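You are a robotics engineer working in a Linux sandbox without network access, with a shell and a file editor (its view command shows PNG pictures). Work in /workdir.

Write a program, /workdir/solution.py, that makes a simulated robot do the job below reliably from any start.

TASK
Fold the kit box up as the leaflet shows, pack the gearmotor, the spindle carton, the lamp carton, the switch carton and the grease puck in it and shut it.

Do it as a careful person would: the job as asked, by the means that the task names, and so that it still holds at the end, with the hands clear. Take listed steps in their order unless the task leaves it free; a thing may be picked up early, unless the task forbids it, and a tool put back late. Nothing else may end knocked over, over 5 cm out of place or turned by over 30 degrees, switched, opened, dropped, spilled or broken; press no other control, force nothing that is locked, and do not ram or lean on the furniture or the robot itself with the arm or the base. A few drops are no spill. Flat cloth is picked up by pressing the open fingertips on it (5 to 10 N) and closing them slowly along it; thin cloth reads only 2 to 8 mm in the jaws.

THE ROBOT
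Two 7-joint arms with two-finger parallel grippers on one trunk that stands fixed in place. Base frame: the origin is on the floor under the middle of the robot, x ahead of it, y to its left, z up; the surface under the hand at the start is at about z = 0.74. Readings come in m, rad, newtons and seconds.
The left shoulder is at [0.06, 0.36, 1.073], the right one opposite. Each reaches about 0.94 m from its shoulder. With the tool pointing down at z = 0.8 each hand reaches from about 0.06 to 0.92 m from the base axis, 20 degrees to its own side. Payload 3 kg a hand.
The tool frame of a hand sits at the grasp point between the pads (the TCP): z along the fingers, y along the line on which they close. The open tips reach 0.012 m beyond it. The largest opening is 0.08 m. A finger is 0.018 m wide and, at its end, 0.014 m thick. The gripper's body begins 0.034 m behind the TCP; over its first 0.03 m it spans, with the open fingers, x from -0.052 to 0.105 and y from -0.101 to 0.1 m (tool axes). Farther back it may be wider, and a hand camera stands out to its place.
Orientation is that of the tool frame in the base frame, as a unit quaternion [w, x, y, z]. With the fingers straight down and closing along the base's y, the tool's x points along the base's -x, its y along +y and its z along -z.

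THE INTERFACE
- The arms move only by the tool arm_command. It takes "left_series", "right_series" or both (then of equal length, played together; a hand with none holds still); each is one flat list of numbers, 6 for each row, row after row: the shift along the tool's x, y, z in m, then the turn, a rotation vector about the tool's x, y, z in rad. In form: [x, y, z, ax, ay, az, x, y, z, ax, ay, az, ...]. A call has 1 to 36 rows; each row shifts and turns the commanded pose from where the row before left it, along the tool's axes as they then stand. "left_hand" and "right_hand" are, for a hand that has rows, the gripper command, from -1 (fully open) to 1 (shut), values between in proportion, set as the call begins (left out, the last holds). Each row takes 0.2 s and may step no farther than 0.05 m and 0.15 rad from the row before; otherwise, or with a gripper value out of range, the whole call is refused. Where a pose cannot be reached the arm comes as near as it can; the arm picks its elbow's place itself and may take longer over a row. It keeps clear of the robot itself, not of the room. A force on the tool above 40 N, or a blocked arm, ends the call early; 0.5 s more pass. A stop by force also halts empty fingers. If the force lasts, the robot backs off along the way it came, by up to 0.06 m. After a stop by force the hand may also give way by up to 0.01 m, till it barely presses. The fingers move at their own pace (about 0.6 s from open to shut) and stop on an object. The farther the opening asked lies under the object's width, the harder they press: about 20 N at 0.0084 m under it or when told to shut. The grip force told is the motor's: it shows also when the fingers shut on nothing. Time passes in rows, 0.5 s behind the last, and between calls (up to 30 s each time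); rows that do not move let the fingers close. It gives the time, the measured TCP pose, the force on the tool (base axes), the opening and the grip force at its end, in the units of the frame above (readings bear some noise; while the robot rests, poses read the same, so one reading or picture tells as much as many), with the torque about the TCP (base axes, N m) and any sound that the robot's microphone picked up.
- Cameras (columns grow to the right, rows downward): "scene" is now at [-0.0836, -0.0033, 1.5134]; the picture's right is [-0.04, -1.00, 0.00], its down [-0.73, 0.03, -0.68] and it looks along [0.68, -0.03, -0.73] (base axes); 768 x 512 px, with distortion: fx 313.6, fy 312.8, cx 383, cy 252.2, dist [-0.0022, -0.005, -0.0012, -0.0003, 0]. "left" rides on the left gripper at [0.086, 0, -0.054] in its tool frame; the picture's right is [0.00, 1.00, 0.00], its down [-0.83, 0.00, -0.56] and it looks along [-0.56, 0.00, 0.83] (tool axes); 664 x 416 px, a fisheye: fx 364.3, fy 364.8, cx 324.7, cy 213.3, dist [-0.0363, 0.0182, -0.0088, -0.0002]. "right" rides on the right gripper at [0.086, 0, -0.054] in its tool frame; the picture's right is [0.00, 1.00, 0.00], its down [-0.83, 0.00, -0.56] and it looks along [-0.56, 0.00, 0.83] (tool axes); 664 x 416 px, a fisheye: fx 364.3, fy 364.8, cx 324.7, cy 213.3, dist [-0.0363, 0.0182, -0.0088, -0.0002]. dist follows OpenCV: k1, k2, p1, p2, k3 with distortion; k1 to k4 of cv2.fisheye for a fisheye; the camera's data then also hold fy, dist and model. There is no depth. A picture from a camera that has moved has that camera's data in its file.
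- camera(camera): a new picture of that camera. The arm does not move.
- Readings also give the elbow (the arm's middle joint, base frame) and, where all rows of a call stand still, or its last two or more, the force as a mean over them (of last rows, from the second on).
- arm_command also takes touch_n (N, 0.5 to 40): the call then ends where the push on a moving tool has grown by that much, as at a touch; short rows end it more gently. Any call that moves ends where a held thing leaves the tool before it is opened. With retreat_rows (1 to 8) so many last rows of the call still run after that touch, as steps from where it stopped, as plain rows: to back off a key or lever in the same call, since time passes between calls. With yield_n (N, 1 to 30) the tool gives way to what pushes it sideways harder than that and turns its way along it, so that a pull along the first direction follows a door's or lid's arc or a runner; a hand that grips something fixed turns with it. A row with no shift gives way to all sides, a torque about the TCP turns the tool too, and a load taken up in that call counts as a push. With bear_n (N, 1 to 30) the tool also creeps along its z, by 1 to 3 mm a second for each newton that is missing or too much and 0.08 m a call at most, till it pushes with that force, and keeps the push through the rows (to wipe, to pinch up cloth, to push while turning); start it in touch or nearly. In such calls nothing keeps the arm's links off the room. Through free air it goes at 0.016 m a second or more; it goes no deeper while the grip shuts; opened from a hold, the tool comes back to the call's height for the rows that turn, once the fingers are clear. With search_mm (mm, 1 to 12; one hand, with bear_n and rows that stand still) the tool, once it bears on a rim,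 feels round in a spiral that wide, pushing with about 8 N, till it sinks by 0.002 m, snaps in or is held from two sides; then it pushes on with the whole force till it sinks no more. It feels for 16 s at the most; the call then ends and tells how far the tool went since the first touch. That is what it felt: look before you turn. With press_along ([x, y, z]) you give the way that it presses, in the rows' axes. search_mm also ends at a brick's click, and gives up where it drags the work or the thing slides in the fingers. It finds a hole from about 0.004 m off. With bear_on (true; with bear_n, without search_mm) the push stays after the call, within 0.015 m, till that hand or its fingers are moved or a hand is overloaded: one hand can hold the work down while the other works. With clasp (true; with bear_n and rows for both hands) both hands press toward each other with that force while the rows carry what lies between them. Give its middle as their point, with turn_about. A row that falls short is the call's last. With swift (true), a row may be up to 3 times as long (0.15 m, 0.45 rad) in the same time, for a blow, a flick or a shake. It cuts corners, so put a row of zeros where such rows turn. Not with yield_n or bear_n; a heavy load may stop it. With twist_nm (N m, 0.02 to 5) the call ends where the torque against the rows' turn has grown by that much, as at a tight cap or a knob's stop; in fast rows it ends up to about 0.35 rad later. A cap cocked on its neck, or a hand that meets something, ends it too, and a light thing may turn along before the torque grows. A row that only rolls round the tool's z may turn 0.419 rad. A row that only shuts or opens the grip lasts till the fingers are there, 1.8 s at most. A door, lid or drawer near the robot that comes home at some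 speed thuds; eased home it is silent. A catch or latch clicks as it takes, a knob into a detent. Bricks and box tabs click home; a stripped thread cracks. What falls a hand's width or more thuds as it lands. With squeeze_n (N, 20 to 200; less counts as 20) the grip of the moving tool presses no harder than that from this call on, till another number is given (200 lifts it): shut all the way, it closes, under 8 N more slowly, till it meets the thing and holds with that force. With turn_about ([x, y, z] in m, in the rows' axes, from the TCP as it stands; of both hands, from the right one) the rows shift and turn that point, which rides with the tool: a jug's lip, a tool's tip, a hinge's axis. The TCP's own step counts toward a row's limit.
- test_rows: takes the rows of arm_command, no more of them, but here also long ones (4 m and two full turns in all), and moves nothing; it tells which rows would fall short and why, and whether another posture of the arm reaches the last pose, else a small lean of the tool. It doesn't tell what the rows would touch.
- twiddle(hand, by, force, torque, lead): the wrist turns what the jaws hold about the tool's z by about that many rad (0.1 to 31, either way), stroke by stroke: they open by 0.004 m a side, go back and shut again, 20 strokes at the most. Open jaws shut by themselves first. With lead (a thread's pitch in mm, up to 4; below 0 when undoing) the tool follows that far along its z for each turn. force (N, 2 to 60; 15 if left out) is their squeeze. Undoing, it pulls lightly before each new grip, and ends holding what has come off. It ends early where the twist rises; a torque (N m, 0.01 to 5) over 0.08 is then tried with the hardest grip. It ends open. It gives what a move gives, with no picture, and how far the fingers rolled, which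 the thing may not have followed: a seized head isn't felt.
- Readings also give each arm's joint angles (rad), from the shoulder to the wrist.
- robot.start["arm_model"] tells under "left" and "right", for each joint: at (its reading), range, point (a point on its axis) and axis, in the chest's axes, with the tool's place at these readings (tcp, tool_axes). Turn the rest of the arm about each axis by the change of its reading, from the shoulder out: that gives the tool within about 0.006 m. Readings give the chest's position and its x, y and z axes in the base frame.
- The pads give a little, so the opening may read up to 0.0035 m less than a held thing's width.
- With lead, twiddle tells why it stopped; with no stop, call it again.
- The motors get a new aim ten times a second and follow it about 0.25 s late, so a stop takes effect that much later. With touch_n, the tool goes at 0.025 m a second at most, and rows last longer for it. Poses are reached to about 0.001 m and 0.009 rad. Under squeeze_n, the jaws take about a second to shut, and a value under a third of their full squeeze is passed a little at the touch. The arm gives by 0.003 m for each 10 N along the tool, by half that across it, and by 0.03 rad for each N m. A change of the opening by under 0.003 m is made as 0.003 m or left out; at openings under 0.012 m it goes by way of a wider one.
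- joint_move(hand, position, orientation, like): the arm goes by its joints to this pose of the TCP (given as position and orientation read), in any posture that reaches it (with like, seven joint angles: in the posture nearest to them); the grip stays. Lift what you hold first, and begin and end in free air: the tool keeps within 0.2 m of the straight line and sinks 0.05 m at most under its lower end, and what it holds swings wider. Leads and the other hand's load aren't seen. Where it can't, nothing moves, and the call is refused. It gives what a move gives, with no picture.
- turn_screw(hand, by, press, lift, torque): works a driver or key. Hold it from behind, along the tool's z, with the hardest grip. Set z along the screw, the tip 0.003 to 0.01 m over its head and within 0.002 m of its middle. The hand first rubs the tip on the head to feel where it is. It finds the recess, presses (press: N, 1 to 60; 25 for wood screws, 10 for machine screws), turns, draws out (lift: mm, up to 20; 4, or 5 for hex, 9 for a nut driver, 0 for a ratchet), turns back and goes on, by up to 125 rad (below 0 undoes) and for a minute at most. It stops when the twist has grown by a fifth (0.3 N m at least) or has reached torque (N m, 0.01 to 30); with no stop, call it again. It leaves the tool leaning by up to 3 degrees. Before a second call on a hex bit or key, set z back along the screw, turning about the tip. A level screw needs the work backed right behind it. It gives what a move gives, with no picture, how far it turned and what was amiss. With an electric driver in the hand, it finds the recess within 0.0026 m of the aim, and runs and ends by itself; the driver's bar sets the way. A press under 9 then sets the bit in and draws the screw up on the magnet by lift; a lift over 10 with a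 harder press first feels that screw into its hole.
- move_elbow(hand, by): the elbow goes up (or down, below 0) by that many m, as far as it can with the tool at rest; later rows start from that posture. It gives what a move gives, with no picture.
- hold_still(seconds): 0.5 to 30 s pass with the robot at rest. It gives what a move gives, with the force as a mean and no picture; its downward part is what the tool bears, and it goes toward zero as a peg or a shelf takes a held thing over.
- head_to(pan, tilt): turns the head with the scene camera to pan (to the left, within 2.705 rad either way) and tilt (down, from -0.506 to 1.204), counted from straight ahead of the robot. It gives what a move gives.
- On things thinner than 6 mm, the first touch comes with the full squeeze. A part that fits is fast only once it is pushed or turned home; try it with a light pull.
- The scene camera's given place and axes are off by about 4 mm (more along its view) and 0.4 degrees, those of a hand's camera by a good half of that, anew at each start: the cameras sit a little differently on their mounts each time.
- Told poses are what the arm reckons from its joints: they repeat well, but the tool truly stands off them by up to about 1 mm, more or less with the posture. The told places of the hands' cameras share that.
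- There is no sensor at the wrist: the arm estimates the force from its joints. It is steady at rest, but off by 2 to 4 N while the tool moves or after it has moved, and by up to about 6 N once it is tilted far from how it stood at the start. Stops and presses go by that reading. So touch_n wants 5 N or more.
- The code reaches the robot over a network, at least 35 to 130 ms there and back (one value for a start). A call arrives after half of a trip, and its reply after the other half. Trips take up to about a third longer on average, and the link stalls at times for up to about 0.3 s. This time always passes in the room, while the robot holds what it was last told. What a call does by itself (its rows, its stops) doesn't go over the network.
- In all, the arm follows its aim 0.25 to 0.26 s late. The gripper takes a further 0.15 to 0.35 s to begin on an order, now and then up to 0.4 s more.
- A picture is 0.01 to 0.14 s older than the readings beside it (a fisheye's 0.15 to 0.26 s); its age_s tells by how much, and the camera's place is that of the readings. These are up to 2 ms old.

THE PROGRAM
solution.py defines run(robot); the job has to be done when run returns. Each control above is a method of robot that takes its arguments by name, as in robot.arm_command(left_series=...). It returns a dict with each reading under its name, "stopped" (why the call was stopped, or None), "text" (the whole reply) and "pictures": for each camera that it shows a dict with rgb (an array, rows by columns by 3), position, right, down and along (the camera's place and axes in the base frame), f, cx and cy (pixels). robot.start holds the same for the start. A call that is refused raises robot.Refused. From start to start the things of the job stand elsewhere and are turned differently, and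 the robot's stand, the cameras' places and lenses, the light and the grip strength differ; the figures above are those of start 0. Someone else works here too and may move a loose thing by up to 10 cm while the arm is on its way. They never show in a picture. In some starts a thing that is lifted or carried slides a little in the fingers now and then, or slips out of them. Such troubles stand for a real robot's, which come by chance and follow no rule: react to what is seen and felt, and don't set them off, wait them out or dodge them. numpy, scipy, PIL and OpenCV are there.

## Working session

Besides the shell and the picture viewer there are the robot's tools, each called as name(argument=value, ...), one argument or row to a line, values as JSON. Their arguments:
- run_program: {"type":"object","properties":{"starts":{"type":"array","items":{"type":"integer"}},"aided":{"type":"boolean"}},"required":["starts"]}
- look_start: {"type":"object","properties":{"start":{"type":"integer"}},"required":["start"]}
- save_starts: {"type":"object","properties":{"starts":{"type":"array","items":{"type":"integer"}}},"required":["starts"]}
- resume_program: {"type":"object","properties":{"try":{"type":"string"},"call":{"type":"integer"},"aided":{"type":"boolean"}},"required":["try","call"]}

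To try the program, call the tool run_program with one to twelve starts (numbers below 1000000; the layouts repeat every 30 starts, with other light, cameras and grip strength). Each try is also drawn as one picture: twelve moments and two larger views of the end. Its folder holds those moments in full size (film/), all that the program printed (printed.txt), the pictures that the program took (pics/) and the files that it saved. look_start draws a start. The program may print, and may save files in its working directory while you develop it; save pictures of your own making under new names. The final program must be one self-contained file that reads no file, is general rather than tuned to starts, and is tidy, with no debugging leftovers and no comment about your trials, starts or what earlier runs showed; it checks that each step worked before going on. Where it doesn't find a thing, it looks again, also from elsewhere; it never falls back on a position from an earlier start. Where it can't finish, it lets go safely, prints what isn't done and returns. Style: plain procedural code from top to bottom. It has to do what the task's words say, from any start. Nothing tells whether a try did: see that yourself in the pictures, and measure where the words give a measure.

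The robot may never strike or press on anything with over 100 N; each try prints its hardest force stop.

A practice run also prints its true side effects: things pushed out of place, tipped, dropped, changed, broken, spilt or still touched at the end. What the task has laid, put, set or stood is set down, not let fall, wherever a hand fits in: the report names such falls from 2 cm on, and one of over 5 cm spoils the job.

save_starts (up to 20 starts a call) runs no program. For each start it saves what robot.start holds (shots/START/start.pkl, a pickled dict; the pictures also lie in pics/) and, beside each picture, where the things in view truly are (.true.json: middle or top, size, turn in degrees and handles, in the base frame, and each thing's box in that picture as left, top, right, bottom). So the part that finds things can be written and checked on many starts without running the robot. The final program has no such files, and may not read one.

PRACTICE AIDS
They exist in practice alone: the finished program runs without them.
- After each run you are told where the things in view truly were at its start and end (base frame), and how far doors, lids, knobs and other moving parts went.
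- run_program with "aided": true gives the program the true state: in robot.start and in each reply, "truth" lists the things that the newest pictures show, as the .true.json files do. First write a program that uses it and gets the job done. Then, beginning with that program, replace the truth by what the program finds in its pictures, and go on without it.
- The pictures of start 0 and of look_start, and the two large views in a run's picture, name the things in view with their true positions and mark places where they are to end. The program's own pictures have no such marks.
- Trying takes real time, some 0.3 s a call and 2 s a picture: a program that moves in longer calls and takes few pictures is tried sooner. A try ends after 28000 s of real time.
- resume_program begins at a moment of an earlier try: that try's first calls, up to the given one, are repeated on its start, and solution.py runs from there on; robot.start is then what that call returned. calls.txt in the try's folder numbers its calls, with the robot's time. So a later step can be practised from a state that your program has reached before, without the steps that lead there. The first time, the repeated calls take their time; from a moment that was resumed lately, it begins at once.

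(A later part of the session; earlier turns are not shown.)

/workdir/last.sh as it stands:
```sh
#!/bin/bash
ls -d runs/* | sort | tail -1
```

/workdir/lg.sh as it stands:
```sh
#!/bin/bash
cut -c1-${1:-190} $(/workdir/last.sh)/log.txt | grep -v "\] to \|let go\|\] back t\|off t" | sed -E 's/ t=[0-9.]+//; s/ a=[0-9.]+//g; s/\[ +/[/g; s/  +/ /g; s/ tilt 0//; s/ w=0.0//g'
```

resume_program(
  try="045_start4",
  call=261,
  aided=true,
)

```text
start 4: the program ran to its end; ended at 562 s after 43 calls; force stops 9, the hardest at 56 N; side effects: kit spindle broken; kit box lid is still touched; picture: runs/046_start4/film.png
truly, at the start (base frame, m): kit box middle [0.568, -0.111, 0.741], turned 3.0 degrees; gearmotor middle [0.458, 0.394, 0.756], turned -148.0 degrees; kit box inside top [0.568, -0.11, 0.743], turned 3.0 degrees; spindle carton middle [0.526, -0.386, 0.757], turned -97.0 degrees; lamp carton middle [0.575, -0.473, 0.756], turned -122.0 degrees; switch carton middle [0.801, -0.406, 0.751], turned 125.0 degrees; grease puck middle [0.662, 0.34, 0.755], turned 50.0 degrees; kit box left front ear middle [0.453, -0.244, 0.741], turned to -0.0 degrees (shut 90.0, open 0.0); kit box inner wall middle [0.576, -0.291, 0.741], turned to 0.0 degrees (shut 90.0, open 0.0); kit box wall top middle [0.575, -0.264, 0.741], turned to 0.0 degrees (shut 90.0, open 0.0); kit box front wall middle [0.574, -0.237, 0.741], turned to -0.0 degrees (shut 90.0, open 0.0); kit box left back ear middle [0.441, 0.008, 0.741], turned to 0.0 degrees (shut 90.0, open 0.0); kit box left lid wing middle [0.445, 0.133, 0.741], turned to 0.0 degrees (shut 90.0, open 0.0); kit box left side middle [0.447, -0.117, 0.741], turned to 0.0 degrees (shut 90.0, open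 0.0); kit box back wall middle [0.562, 0.014, 0.741], turned to -0.0 degrees (shut 90.0, open 0.0); kit box lid middle [0.556, 0.135, 0.741], turned to 0.0 degrees (shut 90.0, open 0.0)
truly, at the end (base frame, m): kit box middle [0.592, -0.153, 0.741], turned 2.0 degrees; gearmotor middle [0.553, -0.111, 0.759], turned 95.0 degrees; kit box inside top [0.592, -0.152, 0.743], turned 2.0 degrees; spindle carton middle [0.636, -0.124, 0.76], turned -15.0 degrees; lamp carton middle [0.574, -0.547, 0.756], turned -123.0 degrees; grease puck middle [0.599, -0.17, 0.758], turned 50.0 degrees; kit box wall top middle [0.596, -0.252, 0.79], turned to 89.2 degrees (shut 90.0, open 0.0); kit box front wall middle [0.596, -0.255, 0.766], turned to 89.4 degrees (shut 90.0, open 0.0); kit box inner wall middle [0.596, -0.248, 0.766], turned to 89.9 degrees (shut 90.0, open 0.0); kit box lid middle [0.587, -0.042, 0.853], turned to 84.2 degrees (shut 90.0, open 0.0); kit box lid flap middle [0.59, -0.095, 0.946], turned to 63.5 degrees (shut 90.0, open 0.0); kit box left lid wing middle [0.499, -0.065, 0.85], turned to 97.7 degrees (shut 90.0, open 0.0); kit box right lid wing middle [0.677, -0.057, 0.85], turned to 98.8 degrees (shut 90.0, open 0.0); kit box left side middle [0.495, -0.157, 0.766], turned to 89.1 degrees (shut 90.0, open 0.0); kit box right side middle [0.689, -0.149, 0.766], turned to 89.1 degrees (shut 90.0, open 0.0); kit box back wall middle [0.587, -0.03, 0.752], turned to 26.0 degrees (shut 90.0, open 0.0)
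truly, parts that move: kit box left front ear turns from 90 (shut) to 0 (open) degrees: -0 at the start, -0 to -0 on the way, -0 at the end; kit box inner wall turns from 90 (shut) to 0 (open) degrees: 0 at the start, 0 to 89.9 on the way, 89.9 at the end; kit box wall top turns from 90 (shut) to 0 (open) degrees: 0 at the start, 0 to 89.5 on the way, 89.2 at the end; kit box front wall turns from 90 (shut) to 0 (open) degrees: -0 at the start, -0 to 89.4 on the way, 89.4 at the end; kit box left back ear turns from 90 (shut) to 0 (open) degrees: 0 at the start, 0 to 172 on the way, 172 at the end; kit box left lid wing turns from 90 (shut) to 0 (open) degrees: 0 at the start, 0 to 109.5 on the way, 97.7 at the end; kit box left side turns from 90 (shut) to 0 (open) degrees: 0 at the start, 0 to 89.2 on the way, 89.1 at the end; kit box back wall turns from 90 (shut) to 0 (open) degrees: -0 at the start, -0 to 46.6 on the way, 26 at the end
```

```bash
cd /workdir && ./lg.sh 220
```

```text
[1] pic scene: LF=63, LLW=98, L=-1, RLW=99 box [588. -117. 741.] yaw 3.0
boxframe [0.588, -0.117, 0.741] 3.0
[6] hold l: p=[0.7 357.2 50.3] e=[0.7 6.3 23.1] F=[0 -2 -2] w=36.3 r: p=[3. -54.9 44.7] e=[3. 0.1 36.7] F=[1 1 6] STOP stopped in row 5 (right hand): the force on the tool passed it
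[7] hold l: p=[-0.2 357. 47.7] e=[-0.2 6.2 20.5] F=[1 -1 -2] w=36.3 r: p=[4.5 -54.7 44.6] e=[4.5 0.3 36.6] F=[0 0 6] STOP stopped in row 5 (right hand): the force on the tool passed it
[8] hold l: p=[0.8 356.6 47.4] e=[0.8 5.8 20.2] F=[1 -1 -2] w=36.3 r: p=[5.8 -55. 44.9] e=[5.8 0. 36.9] F=[-1 -1 9] STOP stopped in row 5 (right hand): the force on the tool passed
[9] hold l: p=[0.2 357.2 49.4] e=[0.2 6.3 22.2] F=[0 -1 -1] w=36.3 r: p=[5.4 -55.2 44.9] e=[5.4 -0.2 36.9] F=[2 4 7] STOP stopped in row 5 (right hand): the force on the tool passed it
[10] grip l: p=[-0.4 350.8 26.6] e=[-0.4 -0. -0.6] F=[-1 0 -2] w=2.6 
[11] pic left: LF=70, WT=89, IW=90, FW=89, RFE=90, RS=89, LS=89 box [1.2 2.9 1. ] yaw 3.0
[12] raise l: p=[-0.4 235.8 215.5] e=[-0.4 0.8 -0.9] F=[0 1 -3] w=2.6 
[13] pic left: LF=59, L=13 box [1.2 3.9 2. ] yaw 3.0
[14] ease l: p=[-0.1 332.2 104. ] e=[-0.1 0.2 -0.4] F=[1 0 -1] w=2.6 
[15] free l: p=[-0.1 336.4 148.7] e=[-0.1 0.7 -0.6] F=[1 1 -1] w=44.6 
[16] pic left: LF=63, L=1 box [1.2 2.9 1. ] yaw 3.0
[18] up l: p=[0.1 76.5 232.6] e=[0.1 0.4 -0.2] F=[0 0 -2] 
[19] pic left: L=52 box [1.3 -13.1 1. ] yaw 3.0
[20] pic scene: RBE=87 box [1.3 -13.1 1. ] yaw 3.0
[21] ease l: p=[-0.6 320.8 127. ] e=[-0.6 -0.8 -0.8] F=[0 -1 -2] 
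[23] pic scene: L=20 box [1.3 -13.1 1. ] yaw 3.0
boxframe [0.59, -0.13, 0.741] 3.0
[25] forward l: p=[-0.2 65.3 198.8] e=[-0.2 0.4 1.8] F=[-1 2 3] w=79.9 
[26] pic right: L=72, BW=46, LBE=103 box [-0.1 -21. 1. ] yaw 2.0
[27] pic scene: LBE=104 box [-0.1 -21. 1. ] yaw 2.0
[28] lower l: p=[-0.1 66.2 65.4] e=[-0.1 0.3 -0.2] F=[0 0 -1] w=79.9 
[29] pic right: L=122, BW=33, LLW=107, RLW=107, LBE=172, RBE=172 box [-0.4 -27. 1. ] yaw 2.0
[30] pic scene: box [-0.4 -27. 1. ] yaw 2.0
[31] tuck r: p=[-0.1 -98.5 81.6] e=[-0.1 -0.3 -1.1] F=[4 -4 2] 
[32] pic right: LF=68, RLW=106 box [-0.4 -27. 1. ] yaw 2.0
[33] enter l: p=[1.1 64.5 61.5] e=[1.1 0.9 6.8] F=[-3 5 12] w=79.9 r: p=[0.3 -103.9 62.8] e=[0.3 -0.1 -0.5] F=[2 1 0] 
[34] pic right: LF=64, L=127, BW=28 box [0.4 -31.1 1. ] yaw 2.0
[35] press l: p=[1.2 59.2 64. ] e=[1.2 -3.9 12.6] F=[-3 -2 19] w=79.9 r: p=[-0.7 -126.9 89.2] e=[-0.7 -0.1 -0.1] F=[1 0 0] 
[36] pic right: BW=33, LLW=109, RLW=109 box [1.4 -31.1 1. ] yaw 2.0
[37] pic scene: box [1.4 -31.1 1. ] yaw 2.0
[39] pic right: L=84, LLW=98, RLW=99, BW=26 box [0.8 -23.1 1. ] yaw 2.0
[40] pic scene: box [0.8 -23.1 1. ] yaw 2.0
[41] pic right: box [0.8 -23.1 1. ] yaw 2.0
[42] pic scene: box [0.8 -23.1 1. ] yaw 2.0
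```

```bash
cd /workdir && cat lib.py && cat steps.py && cat e5.py
```

```text
import numpy as np, pickle, json
from scipy.spatial.transform import Rotation as Rot
from PIL import Image
np.set_printoptions(precision=4,suppress=True,linewidth=200)
S={}
HANDS=('left','right')
LOG=open('log.txt','w')
JL=open('joints.txt','w')
def log(*a):
    print(*a,file=LOG,flush=True)
def Rx(a): return Rot.from_euler('x',a,degrees=True).as_matrix()
def Ry(a): return Rot.from_euler('y',a,degrees=True).as_matrix()
def Rz(a): return Rot.from_euler('z',a,degrees=True).as_matrix()
DOWN=np.diag([-1.,1,-1])
def sin(a): return np.sin(np.radians(a))
def cos(a): return np.cos(np.radians(a))
def meas(h):
    r=S['r']; q=r[h+'_orientation']
    return np.array(r[h+'_position'],float), Rot.from_quat([q[1],q[2],q[3],q[0]]).as_matrix()
def init(robot):
    S['robot']=robot; S['r']=robot.start; S['cmd']={h:meas(h) for h in HANDS}
    S['T']={}; S['chg']=0.8; S['n']=0; truth(robot.start)
    S['B']=(np.zeros(3),np.eye(3))
def truth(r):
    for t in r.get('truth') or []: S['T'][t['name']]=t
def setbox(x,y,yaw):
    flip=cos(yaw)<0
    S['B']=(np.array([x,y,0.74]),Rz(yaw)@np.diag([-1. if flip else 1,1,1])); S['flip']=flip
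    S['F'],S['L']=('left','right') if flip else ('right','left')
def boxframe():
    b=S['T']['kit box']; setbox(b['centre'][0],b['centre'][1],b['yaw']); log('boxframe',b['centre'],b['yaw'])
def W(p,R=None):
    o,B=S['B']; P=o+B@(np.array(p,float)/1000)
    return P if R is None else (P,B@R@np.diag([1,np.linalg.det(B),1]))
def toB(P):
    o,B=S['B']; return B.T@(np.array(P)-o)*1000
def ori(yaw,lx=0,ly=0): return Ry(lx)@Rx(-ly)@Rz(yaw)@DOWN
def yaw_of(h,R):
    y=R[:,1]; a=np.degrees(np.arctan2(-y[0],y[1]))
    return (a+120)%360-120 if h=='right' else (a+240)%360-240
def via(h,a,b):
    ya,yb=yaw_of(h,a[1]),yaw_of(h,b[1])
    return ((a[0]+b[0])/2,Rz((ya+yb)/2)@DOWN) if abs(ya-yb)>100 else blend(a,b,0.5)
def travel(zs=110,**k):
    goal={h:k.pop(h) for h in HANDS if h in k}; ways={}
    for h,b in goal.items():
        a=S['cmd'][h]; z=0.74+zs/1000
        a1=(np.r_[a[0][:2],max(a[0][2],z)],a[1]); b1=(np.r_[b[0][:2],max(b[0][2],z)],b[1])
        m=via(h,a1,b1); m=(m[0]+[0,(0.06 if h=='left' else -0.06)*(len(goal)>1),0],m[1])
        ways[h]=[a1,m,b1,b]
    return move(**ways,**k)
def blend(a,b,t):
    rv=Rot.from_matrix(a[1].T@b[1]).as_rotvec()
    return (a[0]+(b[0]-a[0])*t,a[1]@Rot.from_rotvec(rv*t).as_matrix())
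def nsteps(a,b,step,rstep):
    return int(max(1,np.ceil(np.linalg.norm(b[0]-a[0])/step-1e-6),np.ceil(Rot.from_matrix(a[1].T@b[1]).magnitude()/rstep-1e-6)))
def plan(start,ways,step,rstep):
    n=max(len(w) for w in ways.values()); a=dict(start); P={h:[] for h in ways}
    for i in range(n):
        b={h:w[min(i,len(w)-1)] for h,w in ways.items()}
        k=max(nsteps(a[h],b[h],step,rstep) for h in ways)
        for h in ways: P[h]+=[blend(a[h],b[h],(j+1)/k) for j in range(k)]
        a=b
    return P
def rows(a,path):
    out=[]
    for b in path:
        out+=list(a[1].T@(b[0]-a[0]))+list(Rot.from_matrix(a[1].T@b[1]).as_rotvec()); a=b
    return [float(x) for x in out]
def report(tag,hs):
    r=S['r']; print(json.dumps([S['n'],tag,r['left_joint angles'],r['right_joint angles'],'other arm' in r['text'],r['left_width'],r['right_width']],default=lambda a:a.tolist()),file=JL,flush=True)
    s=f"[{S['n']}] {tag} t={r['time']:.1f}"
    for h in hs:
        p,R=meas(h); c=S['cmd'][h]
        s+=f" {h[0]}: p={np.round(toB(p),1)} e={np.round(S['B'][1].T@(p-c[0])*1e3,1)} a={np.degrees(Rot.from_matrix(R@c[1].T).magnitude()):.1f} F={np.round(S['B'][1].T@np.array(r[h+'_ft_force'])).astype(int)} w={r[h+'_width']*1e3:.1f}"
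    if r['stopped']: s+=' STOP '+str(r['stopped'])[:90]
    extra=[l for l in r['text'].split('\n') if not l.startswith(('time','left_','right_','chest','head','left joints','right joints','truth','pictures','stop'))]
    log(s,' '.join(extra)[:300])
def move(left=None,right=None,step=0.04,rstep=0.13,tag='',retry=3,**k):
    import re
    S['tag']=tag or S.get('tag','')
    ways={h:(w if isinstance(w,list) else [w]) for h,w in (('left',left),('right',right)) if w is not None}
    P=plan(S['cmd'],ways,step,rstep)
    while len(next(iter(P.values()))):
        old=dict(S['cmd'])
        S['r']=S['robot'].arm_command(**{h+'_series':rows(S['cmd'][h],P[h][:36]) for h in P},**k); S['n']+=1; truth(S['r'])
        for h in P: S['cmd'][h]=P[h][:36][-1]
        report(tag,P)
        if S['r']['stopped']:
            for h in HANDS: S['cmd'][h]=meas(h)
            if retry==0 or 'touch_n' in k: break
            retry-=1
            m=re.search(r'row (\d+)',S['r']['stopped']); i=max(0,int(m.group(1))-3) if m else 0
            ways={h:(P[h][i:] if h in P else [old[h]]) for h in HANDS}
            P=plan(S['cmd'],ways,min(step,0.01),rstep); continue
        if 'bear_n' in k or 'yield_n' in k:
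            for h in P: S['cmd'][h]=meas(h)
        if 'out of reach' in S['r']['text']:
            log('SHORT')
            for h in P: S['cmd'][h]=meas(h)
            break
        P={h:P[h][36:] for h in P}
    return S['r']
def test(left=None,right=None,step=0.01,rstep=0.13):
    ways={h:(w if isinstance(w,list) else [w]) for h,w in (('left',left),('right',right)) if w is not None}
    P=plan(S['cmd'],ways,step,rstep)
    r=S['robot'].test_rows(**{h+'_series':rows(S['cmd'][h],P[h]) for h in P}); S['n']+=1
    return r,P
def pic(c,name=None):
    r=S['robot'].camera(camera=c); S['n']+=1; truth(r); p=r['pictures'][c]
    name=name or f"p{S['n']}"
    if not S.get('dry'):
        Image.fromarray(p['rgb']).save(name+'.png')
        json.dump({k:(v.tolist() if hasattr(v,'tolist') else v) for k,v in p.items() if k!='rgb'},open(name+'.json','w'))
    tr=r.get('truth') or []; last=S.setdefault('last',{})
    log(f"[{S['n']}] pic {c}:",', '.join(f"{short(t['name'])}={t['now']:.0f}" for t in tr if 'now' in t and abs(t['now']-last.get(t['name'],0))>=S.get('chg',0)),*[f"box {np.round(toB(t['centre']),1)} yaw {t['yaw']} tilt {t['tilt']}" for t in tr if t['name']=='kit box'])
    last.update({t['name']:t['now'] for t in tr if 'now' in t and abs(t['now']-last.get(t['name'],0))>=S.get('chg',0)})
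    return p
def short(n): return ''.join(w[0] for w in n.split()[2:]).upper()
def still(h,n=1,tag='still',**k):
    return move(**{h:[S['cmd'][h]]*n},tag=tag,**k)
def lookat(cam,target):
    cam=W(cam); al=W(target)-cam; al/=np.linalg.norm(al)
    right=-np.cross(al,(0,0,1)); right/=np.linalg.norm(right); down=np.cross(al,right)
    C=np.array([[0,1,0],[-0.8258,0,-0.564],[-0.564,0,0.8258]]).T
    R=np.array([right,down,al]).T@C.T
    u,_,v=np.linalg.svd(R);R=u@v
    return cam-R@np.array([0.086,0,-0.054]),R
UP=np.array([0,0,1.])
def grip(w): return 1-w/40
def vec(d): return np.array([cos(d),sin(d),0])
def corner(R,d,w=0):
    """the part of the fingertips (tool mm) that lies farthest along d (box axes)"""
    V=np.array([[x,y*(w/2+13.5),12] for x in (-9,9) for y in (-1,1)]); s=V@(R.T@d)
    return V[s>s.max()-0.3].mean(0)
def at(point,R,local): return W(np.array(point,float)-R@local,R)
def where(h,local):
    p,R=meas(h); return toB(p+R@(local*[1,np.linalg.det(S['B'][1]),1])/1000)
def holder(x,y,R,w=0):
    c=corner(R,-UP,w)
    return dict(pose=lambda z,s=0:at(np.array([x,y,3.+z])+s,R,c),c=c,w=w)
def fold(p,h,H,d,hinge,L,across,R,to,R2=None,w=0,lift=45,depth=10,press=3,dwell=0,radial=6,hold=11,stay=False,zs=100):
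    """edge lift and push over; d: outward direction"""
    u=vec(d); v=np.array([0,across,0]) if abs(u[0])>.5 else np.array([across,0,0]); R2=R if R2 is None else R2
    c=corner(R,-UP-0.3*u,w); e=hinge+L
    if w: c[1]=np.sign(-(R.T@u)[1])*(w/2+13.5)
    P=lambda o,z,R=R:at(u*o+v+UP*z,R,c)
    travel(zs,**{p:P(e+4,8),h:H['pose'](6),p+'_hand':grip(w),h+'_hand':grip(H['w'])},tag='to edge')
    move(**{p:P(e+4,-2.5),h:H['pose'](-hold)},step=0.003,tag='hold')
    h0=where(h,H['c']); z0=where(p,c)[2]; zc=z0-1.5
    move(**{p:P(e-radial*.9,zc)},step=0.003,tag='catch')
    zc-=max(0,where(p,c)[2]-z0-0.4)
    move(**{p:P(e-radial*2,zc)},step=0.003,tag='catch')
    q=where(p,c); o=q@u; sh=(where(h,H['c'])-h0)@u; dz=zc-q[2]; log('edge',round(o-e,1),'holder',round(sh,1),'z0',round(z0,1),'z',round(q[2],1),'dz',round(dz,1))
    bite=o-(e-radial*2); hz=o-L
    def T(th):
        t=np.interp(th,[0,10],[0,2.6*48/L])
        return P(hz+(L-bite)*cos(th)-t*sin(th)-sh*(1-cos(th)),q[2]+dz*cos(th)+(L-bite*.8)*sin(th)+t*cos(th))
    rest=0.54*lift-3
    if S.get('dbg'):
        last=0
        for a in S['dbg']: move(**{p:[T(b) for b in np.linspace(last,a,4)[1:]]},step=0.004,tag=f'T{a}'); pic(p); last=a
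        raise SystemExit
    move(**{p:[T(a) for a in np.linspace(0,lift,9)]},step=0.004,tag='lift')
    pic(p)
    hz-=sh
    back=[T(a) for a in np.linspace(lift,rest,4)[1:]]+[P(hz+L*cos(rest)+6,L*sin(rest)+1),P(hz+L*cos(rest)+6,max(2,L*sin(rest)-depth),R2)]
    move(**{p:back},step=0.006,tag='ease'); pic(p)
    tau=np.degrees(np.arcsin(-R2[:,2]@u))
    def U(th,lead=None):
        n=-u*sin(th)+UP*cos(th); ev=u*cos(th)+UP*sin(th)
        t=np.interp(th,[rest,rest+15,110,150],[0,2.5,3,2]) if lead is None else lead
        r=L-np.interp(th,[rest-1,rest+3,60,90],[0,press,press,0])*(lead is None)
        q=u*hz+v+UP*1.5+(t-1.5)*n+(r*ev-depth*(u*sin(tau)+UP*cos(tau)) if th<90-tau else (r-depth)*ev)
        q[2]=max(q[2],2)
        return at(q,Rot.from_rotvec(np.cross(u,UP)*np.radians(np.interp(th,[140,175],[0,tau-4]))).as_matrix()@R2,c)
    move(**{p:[U(a) for a in list(np.arange(rest,to,5))+[to]]},step=0.005,tag='over')
    pic(p)
    if dwell: S['robot'].hold_still(seconds=dwell); S['n']+=1; pic(p)
    if stay: return U
    rest=0.54*to-6
    move(**{p:[U(a,-1) for a in np.arange(to-10,rest-8,-10)]+[P(hz+L*cos(rest)+16,L*sin(rest)+3,R2)]},step=0.01,tag='back')
    move(**{h:[H['pose'](4),H['pose'](20)]},step=0.01,tag='let go'); pic(p)
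def sides():
    F,L=S['F'],S['L']
    fold(F,L,holder(-59,15,ori(-30,-18,9)),0,96.5,48,-15,ori(0,-3,-15),160,ori(20,14,-15),dwell=3); boxframe()
    fold(L,F,holder(52,-18,ori(180,17,-15)),180,96.5,48,18,ori(0,3,13),160,ori(0,-14,13),dwell=3); boxframe()
def ear(p,sx,sy,to=165):
    def A(f,up=0):
        lean=np.interp(f,[30,90,130],[10,4,0]); z=np.interp(f,[30,80],[12,27]); r=np.interp(f,[0,90,160],[36,38,32]); side=np.interp(f,[60,150],[82,72])
        R=ori(0,sx*lean,sy*np.interp(f,[0,60,130],[10,10,4]))
        e=np.array([-sx*sin(f),sy*cos(f),0]); n=np.array([-sx*cos(f),-sy*sin(f),0])
        c=np.array([0,0,12.]); reach=(R@(corner(R,n)-c))@n
        return at(np.array([sx*(96.5+z*cos(side)/sin(side)),sy*98.2,z+up])+r*e-(reach+0.5)*n,R,c)
    travel(90,**{p:A(-35),p+'_hand':1},tag='to ear')
    move(**{p:[A(f) for f in range(-15,46,15)]},step=0.008,tag='sweep'); pic(p)
    move(**{p:[A(f) for f in list(range(60,to,15))+[to]]},step=0.008,tag='sweep'); pic(p)
    move(**{p:[A(f) for f in (150,130,110,90,70)]+[A(70,50)]},step=0.015,tag='off'); pic(p)
def nudge(p,sx):
    R=ori(0); c=corner(R,np.array([-sx,0,-1.]))
    P=lambda x,z:at([sx*x,-70,z],R,c)
    travel(70,**{p:P(122,38)},tag='to side')
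    move(**{p:[P(96,38),P(104,38),P(112,38),P(115,70)]},step=0.004,tag='nudge'); pic(p)
def ears():
    F,L=S['F'],S['L']
    for p,h,sy,H in ((L,F,1,holder(0,-150,ori(0),80)),(F,L,-1,holder(0,160,ori(0),80))):
        travel(90,**{h:H['pose'](6),p:W([0,sy*190,100],ori(0)),h+'_hand':-1},tag='to hold')
        move(**{h:H['pose'](-9)},step=0.004,tag='hold')
        for sx in (1,-1):
            ear(p,sx,sy)
            if sy<0: nudge(p,sx)
        move(**{h:[H['pose'](4),H['pose'](20)]},step=0.01,tag='let go'); pic('scene'); boxframe()

def front(w=20):
    F,L=S['F'],S['L']; H=holder(0,15,ori(0,0,10)); Lc=102.2
    def P(y,z,R,sx=1,up=0):
        c=corner(R,np.array([sx,1,-1.]),w)-[0,0,up]
        return at([sx*(w/2+13.5),y,z],R,c)
    R0=ori(92,12,2); e=-203.7; c=corner(R0,np.array([1,1,-1.]),w)
    travel(100,**{F:P(e-4,8,R0),L:H['pose'](6),F+'_hand':grip(w),L+'_hand':1},tag='to edge')
    move(**{F:P(e-4,-2.5,R0),L:H['pose'](-11)},step=0.003,tag='hold')
    h0=where(L,H['c']); z0=where(F,c)[2]
    move(**{F:[P(e+7,z0-2,R0)]},step=0.003,tag='catch')
    q=where(F,c); hy=q[1]+Lc; log('edge',q[1]-e,'z',q[2],'holder',where(L,H['c'])[1]-h0[1])
    def C(th,I): return hy-(Lc-I)*cos(th),1+(Lc-I)*sin(th)
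    move(**{F:[P(*C(a,4.5),ori(np.interp(a,[0,6],[92,100]),np.interp(a,[2,13],[12,-20]),2)) for a in np.linspace(0,13,7)]},step=0.004,tag='lift'); pic(F)
    R1=ori(84,-20,0)
    move(**{F:[P(*C(13,4.5),R1,-1,16)]},step=0.004,rstep=0.05,tag='walk'); pic(F)
    for A in ((15,20,25,30),(35,40,45,50,55,60,65)):
        move(**{F:[P(*C(a,np.interp(a,[13,30],[5,8])),ori(np.interp(a,[13,40],[84,88]),np.interp(a,[13,40],[-20,-8]),np.interp(a,[15,35],[0,-20])),-1,16) for a in A]},step=0.006,tag='raise'); pic(F)
    R2=ori(88,-8,-20)
    move(**{F:[P(*C(a,2),R2,-1,16) for a in (55,45,35,26)]+[P(*C(24,-14),R2,-1,16)]},step=0.01,tag='back')
    move(**{L:[H['pose'](4),H['pose'](20)]},step=0.01,tag='let go'); pic(F); boxframe()
def roll(w=44):
    F,L=S['F'],S['L']
    H=holder(0,165,ori(0),80)
    def A(q,n,lean):
        R=ori(0,0,-lean); V=np.array([[0,w/2,12],[0,w/2+13.5,12]]); s=V@(R.T@n); c=V.mean(0)
        return at(q-(s.max()-s.mean())*n,R,c)
    def U(th):
        e=np.array([0,-cos(th),sin(th)]); n=np.array([0,sin(th),cos(th)]); R=ori(0,0,-15)
        q=np.array([0,-101.5,1.5])+1.5*n+(102*e-10*np.array([0,-sin(15),cos(15)]) if th<75 else 92*e)
        return at(q,R,np.array([0,w/2+13.5,12]))
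    def V(ps):
        e=np.array([0,sin(ps),cos(ps)]); n=np.array([0,cos(ps),-sin(ps)])
        q=np.array([0,-101.5+6.9*sin(ps/2),49.6+6.9*cos(ps/2)])+np.interp(ps,[0,50,100],[38,33,27])*e+2*n
        return A(q,n,np.interp(ps,[70,125],[15,6]))
    travel(110,**{L:H['pose'](6),F:U(18),L+'_hand':-1,F+'_hand':grip(w)},tag='to roll')
    move(**{L:H['pose'](-9)},step=0.004,tag='hold')
    move(**{F:[U(a) for a in range(25,91,5)]},step=0.01,tag='up'); pic(F)
    for a,b in ((10,41),(50,71),(80,101),(110,121)):
        move(**{F:[V(p) for p in range(a,b,10)]},step=0.006,tag='roll'); pic(F)
    pinch()
def pinch():
    F,L=S['F'],S['L']; D=W([0,-97.5,21],ori(0)); H=holder(0,165,ori(0),80)
    move(**{L:H['pose'](-9)},step=0.004,tag='hold')
    move(**{F:W([0,-98,21],ori(0))},step=0.005,tag='down'); pic(F)
    move(**{F:W([0,-92,21],ori(0)),F+'_hand':grip(26)},tag='narrow'); pic(F)
    move(**{F:W([0,-96,21],ori(0)),L:H['pose'](4)},tag='free')
    move(**{F:D,F+'_hand':1},tag='pinch'); pic(F); log(S['r']['text'][-200:])
    move(**{F:[D]*3+[W([0,-98,90],ori(0))],F+'_hand':grip(30)},step=0.02,tag='open'); pic(F)
    move(**{L:H['pose'](80)},step=0.02,tag='let go'); pic(F); pic(L); pic('scene')

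TRAY={'S+':90,'S-':90,'F+':90,'F-':90,'B+':90,'B-':90,'front':90,'top':90,'inner':90}
def wings(y=255):
    F,L=S['F'],S['L']; S['card']=dict(TRAY)
    fold(L,F,holder(-62,y-20,ori(30,-18,-12)),0,92,40,y+20,ori(0,-3,15),180,ori(-20,14,17),dwell=2); boxframe(); S['card']['W+']=97
    fold(F,L,holder(44,y+22,ori(180,17,16)),180,92,40,y-22,ori(0,3,-13),180,ori(0,-14,-16),dwell=2); boxframe(); S['card']['W-']=97
def flap():
    F,L=S['F'],S['L']
    fold(L,F,holder(0,212,ori(90,0,-5)),90,342.5,40,0,ori(-90,12,-3),125,ori(-90,8,14)); boxframe()
def chain(bw,lh,s,t=0):
    """(y,z) of the point s along the lid and t outside its middle plane"""
    a=bw+lh
    return np.array([0,101.5+48*cos(bw)+s*cos(a)+t*sin(a),1.5+48*sin(bw)+s*sin(a)-t*cos(a)])
def split(a): return (a-min(a*.4,12),min(a*.4,12)) if a<102 else (90,a-90)
def behind(a,R,c,s=183,gap=0):
    lean=np.degrees(np.arcsin(-R[1,2]))
    if a<90-lean: return at(chain(*split(a),194+gap*cos(a+lean),1+gap)+R[:,2]*12,R,c)
    return at(chain(*split(a),s,1.5+gap),R,c)
def lift_lid():
    F,L=S['F'],S['L']; H=holder(0,-55,ori(90)); S['card']=dict(TRAY)
    def G(a,up=0):
        f=np.interp(a,[0,30],[72,62]); R=ori(0,0,90-a-f)
        return W(chain(*split(a),193)+(27+up)*np.array([0,cos(a+f),sin(a+f)]),R)
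    travel(110,**{L:G(0,30),F:H['pose'](6),L+'_hand':grip(36),F+'_hand':1},tag='to flap')
    move(**{L:G(0),F:H['pose'](-7)},step=0.005,tag='hold')
    move(**{L:G(0),L+'_hand':1},tag='grip'); pic(L)
    move(**{L:[G(a) for a in range(5,56,5)]},step=0.02,tag='raise'); pic(L)
    move(**{L:[G(a) for a in (45,35,25,20)]},step=0.02,tag='ease')
    move(**{L:[G(20)]*3+[G(20,45)],L+'_hand':grip(44)},step=0.02,tag='free'); pic(L)
    R=ori(-90,0,35); c=corner(R,np.array([0,-1,1.])); c=np.array([-9,0,12.])
    a=behind(18,R,c); out=W([0,50,0])-W([0,0,0])
    travel(170,**{L:(a[0]+out,a[1]),L+'_hand':1},tag='to lid')
    move(**{L:[behind(a,R,c) for a in range(18,106,5)]},step=0.02,tag='up'); pic(L); pic('scene')
    move(**{L:[behind(a,R,c) for a in range(95,39,-10)]+[behind(40,R,c,gap=25)]},step=0.03,tag='ease')
    move(**{F:H['pose'](80)},step=0.02,tag='let go'); pic('scene'); boxframe()
PLACES={'gearmotor':(50,17,-37,46,-90),'spindle carton':(54,24,42,53,90),'lamp carton':(32,22,52,-42,90),'switch carton':(34,17,-51,-40,0),'grease puck':(42,20,6,-36,0)}
def park(h): return (np.array([0.52,0.40 if h=='left' else -0.40,1.04]),DOWN)
def pack():
    S['card']={**TRAY,'back':42,'lid':6,'W+':98,'W-':98,'flap':63}
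    travel(300,left=park('left'),right=park('right'),tag='to park'); pic('scene')
    for name,(w,z,x,y,yaw) in PLACES.items():
        t=S['T'][name]; p=np.array(t['centre']); h='left' if p[1]>0 else 'right'
        m=-45 if h=='left' else 45; a=(t['yaw']+90-m)%180-90+m if name!='grease puck' else 0
        if name=='spindle carton': a=(a+45)%90-45
        R=Rz(a)@DOWN; G=(np.r_[p[:2],0.74+z/1000],R); o='left' if h=='right' else 'right'
        travel(300,**{h:(G[0]+[0,0,0.09],R),h+'_hand':grip(min(80,w+22))},tag='to item'); pic(h)
        move(**{h:G},step=0.02,tag='down')
        move(**{h:G,h+'_hand':1},tag='grip')
        move(**{h:[(G[0]+[0,0,0.05],R)]*4},step=0.02,tag='weigh'); pic(h)
        P=lambda up:W([x,y,z+3+up],ori(yaw))
        travel(300,**{h:P(50)},tag='to box')
        move(**{h:P(0.5)},step=0.008,tag='put')
        move(**{h:P(0.5),h+'_hand':grip(w+8)},tag='open')
        move(**{h:P(70)},step=0.02,tag='up'); pic(h)
        if name in('gearmotor','switch carton','grease puck'): travel(300,**{h:park(h)},tag='to park')
    pic('scene'); boxframe()

def shut():
    F,L=S['F'],S['L']; S['card']=dict(TRAY)
    R=ori(0,0,25); c=np.array([0,-53.5,12]); ci=np.array([0,-40,12.])
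    RF=ori(90,0,-15); cf=np.array([-9,0,12.])
    A=lambda a,s,gap=0,R=R:at(chain(90,a-90,s,1.5+gap),R,ci)
    def T(a,f,r=26):
        return chain(90,a-90,193)+r*np.array([0,cos(a+f),sin(a+f)])+1.5*np.array([0,sin(a+f),-cos(a+f)])
    a=behind(42,R,c); out=W([0,50,0])-W([0,0,0])
    travel(270,**{L:(a[0]+out,a[1]),F:at([0,-175,90],RF,cf),L+'_hand':-1,F+'_hand':1},tag='to lid')
    move(**{L:[behind(a,R,c) for a in range(42,126,6)]},step=0.02,tag='forward'); pic(F); pic('scene')
    move(**{L:[behind(a,R,c,s) for a,s in ((128,160),(133,130),(138,105),(144,90))]+[A(155,75),A(165,74),A(165,80)]},step=0.012,tag='lower'); pic(F); pic('scene')
    move(**{F:[at(T(165,f),RF,cf) for f in range(45,106,10)]},step=0.01,tag='tuck'); pic(F)
    move(**{L:[A(168,80),A(171,80),A(173,80)],F:[at([0,y,z],RF,cf) for y,z in ((-86.5,64),(-87.5,56),(-92,54))]},step=0.004,tag='enter'); pic(F)
    R2=ori(0,0,12)
    move(**{L:[A(177,80),A(180,80,-3,R2)],F:[at([0,-105,56],RF,cf),at([0,-115,80],RF,cf)]},step=0.004,tag='press'); pic(F); pic('scene')
    move(**{L:[A(180,74,2,R2),A(180,74,40,R2),A(180,20,120,R2)]},step=0.01,tag='off'); pic(F); pic('scene')
    S['robot'].hold_still(seconds=20); pic(F); pic('scene')
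def run(robot):
    init(robot); pic('scene'); boxframe()
    lift_lid()
    shut()
```

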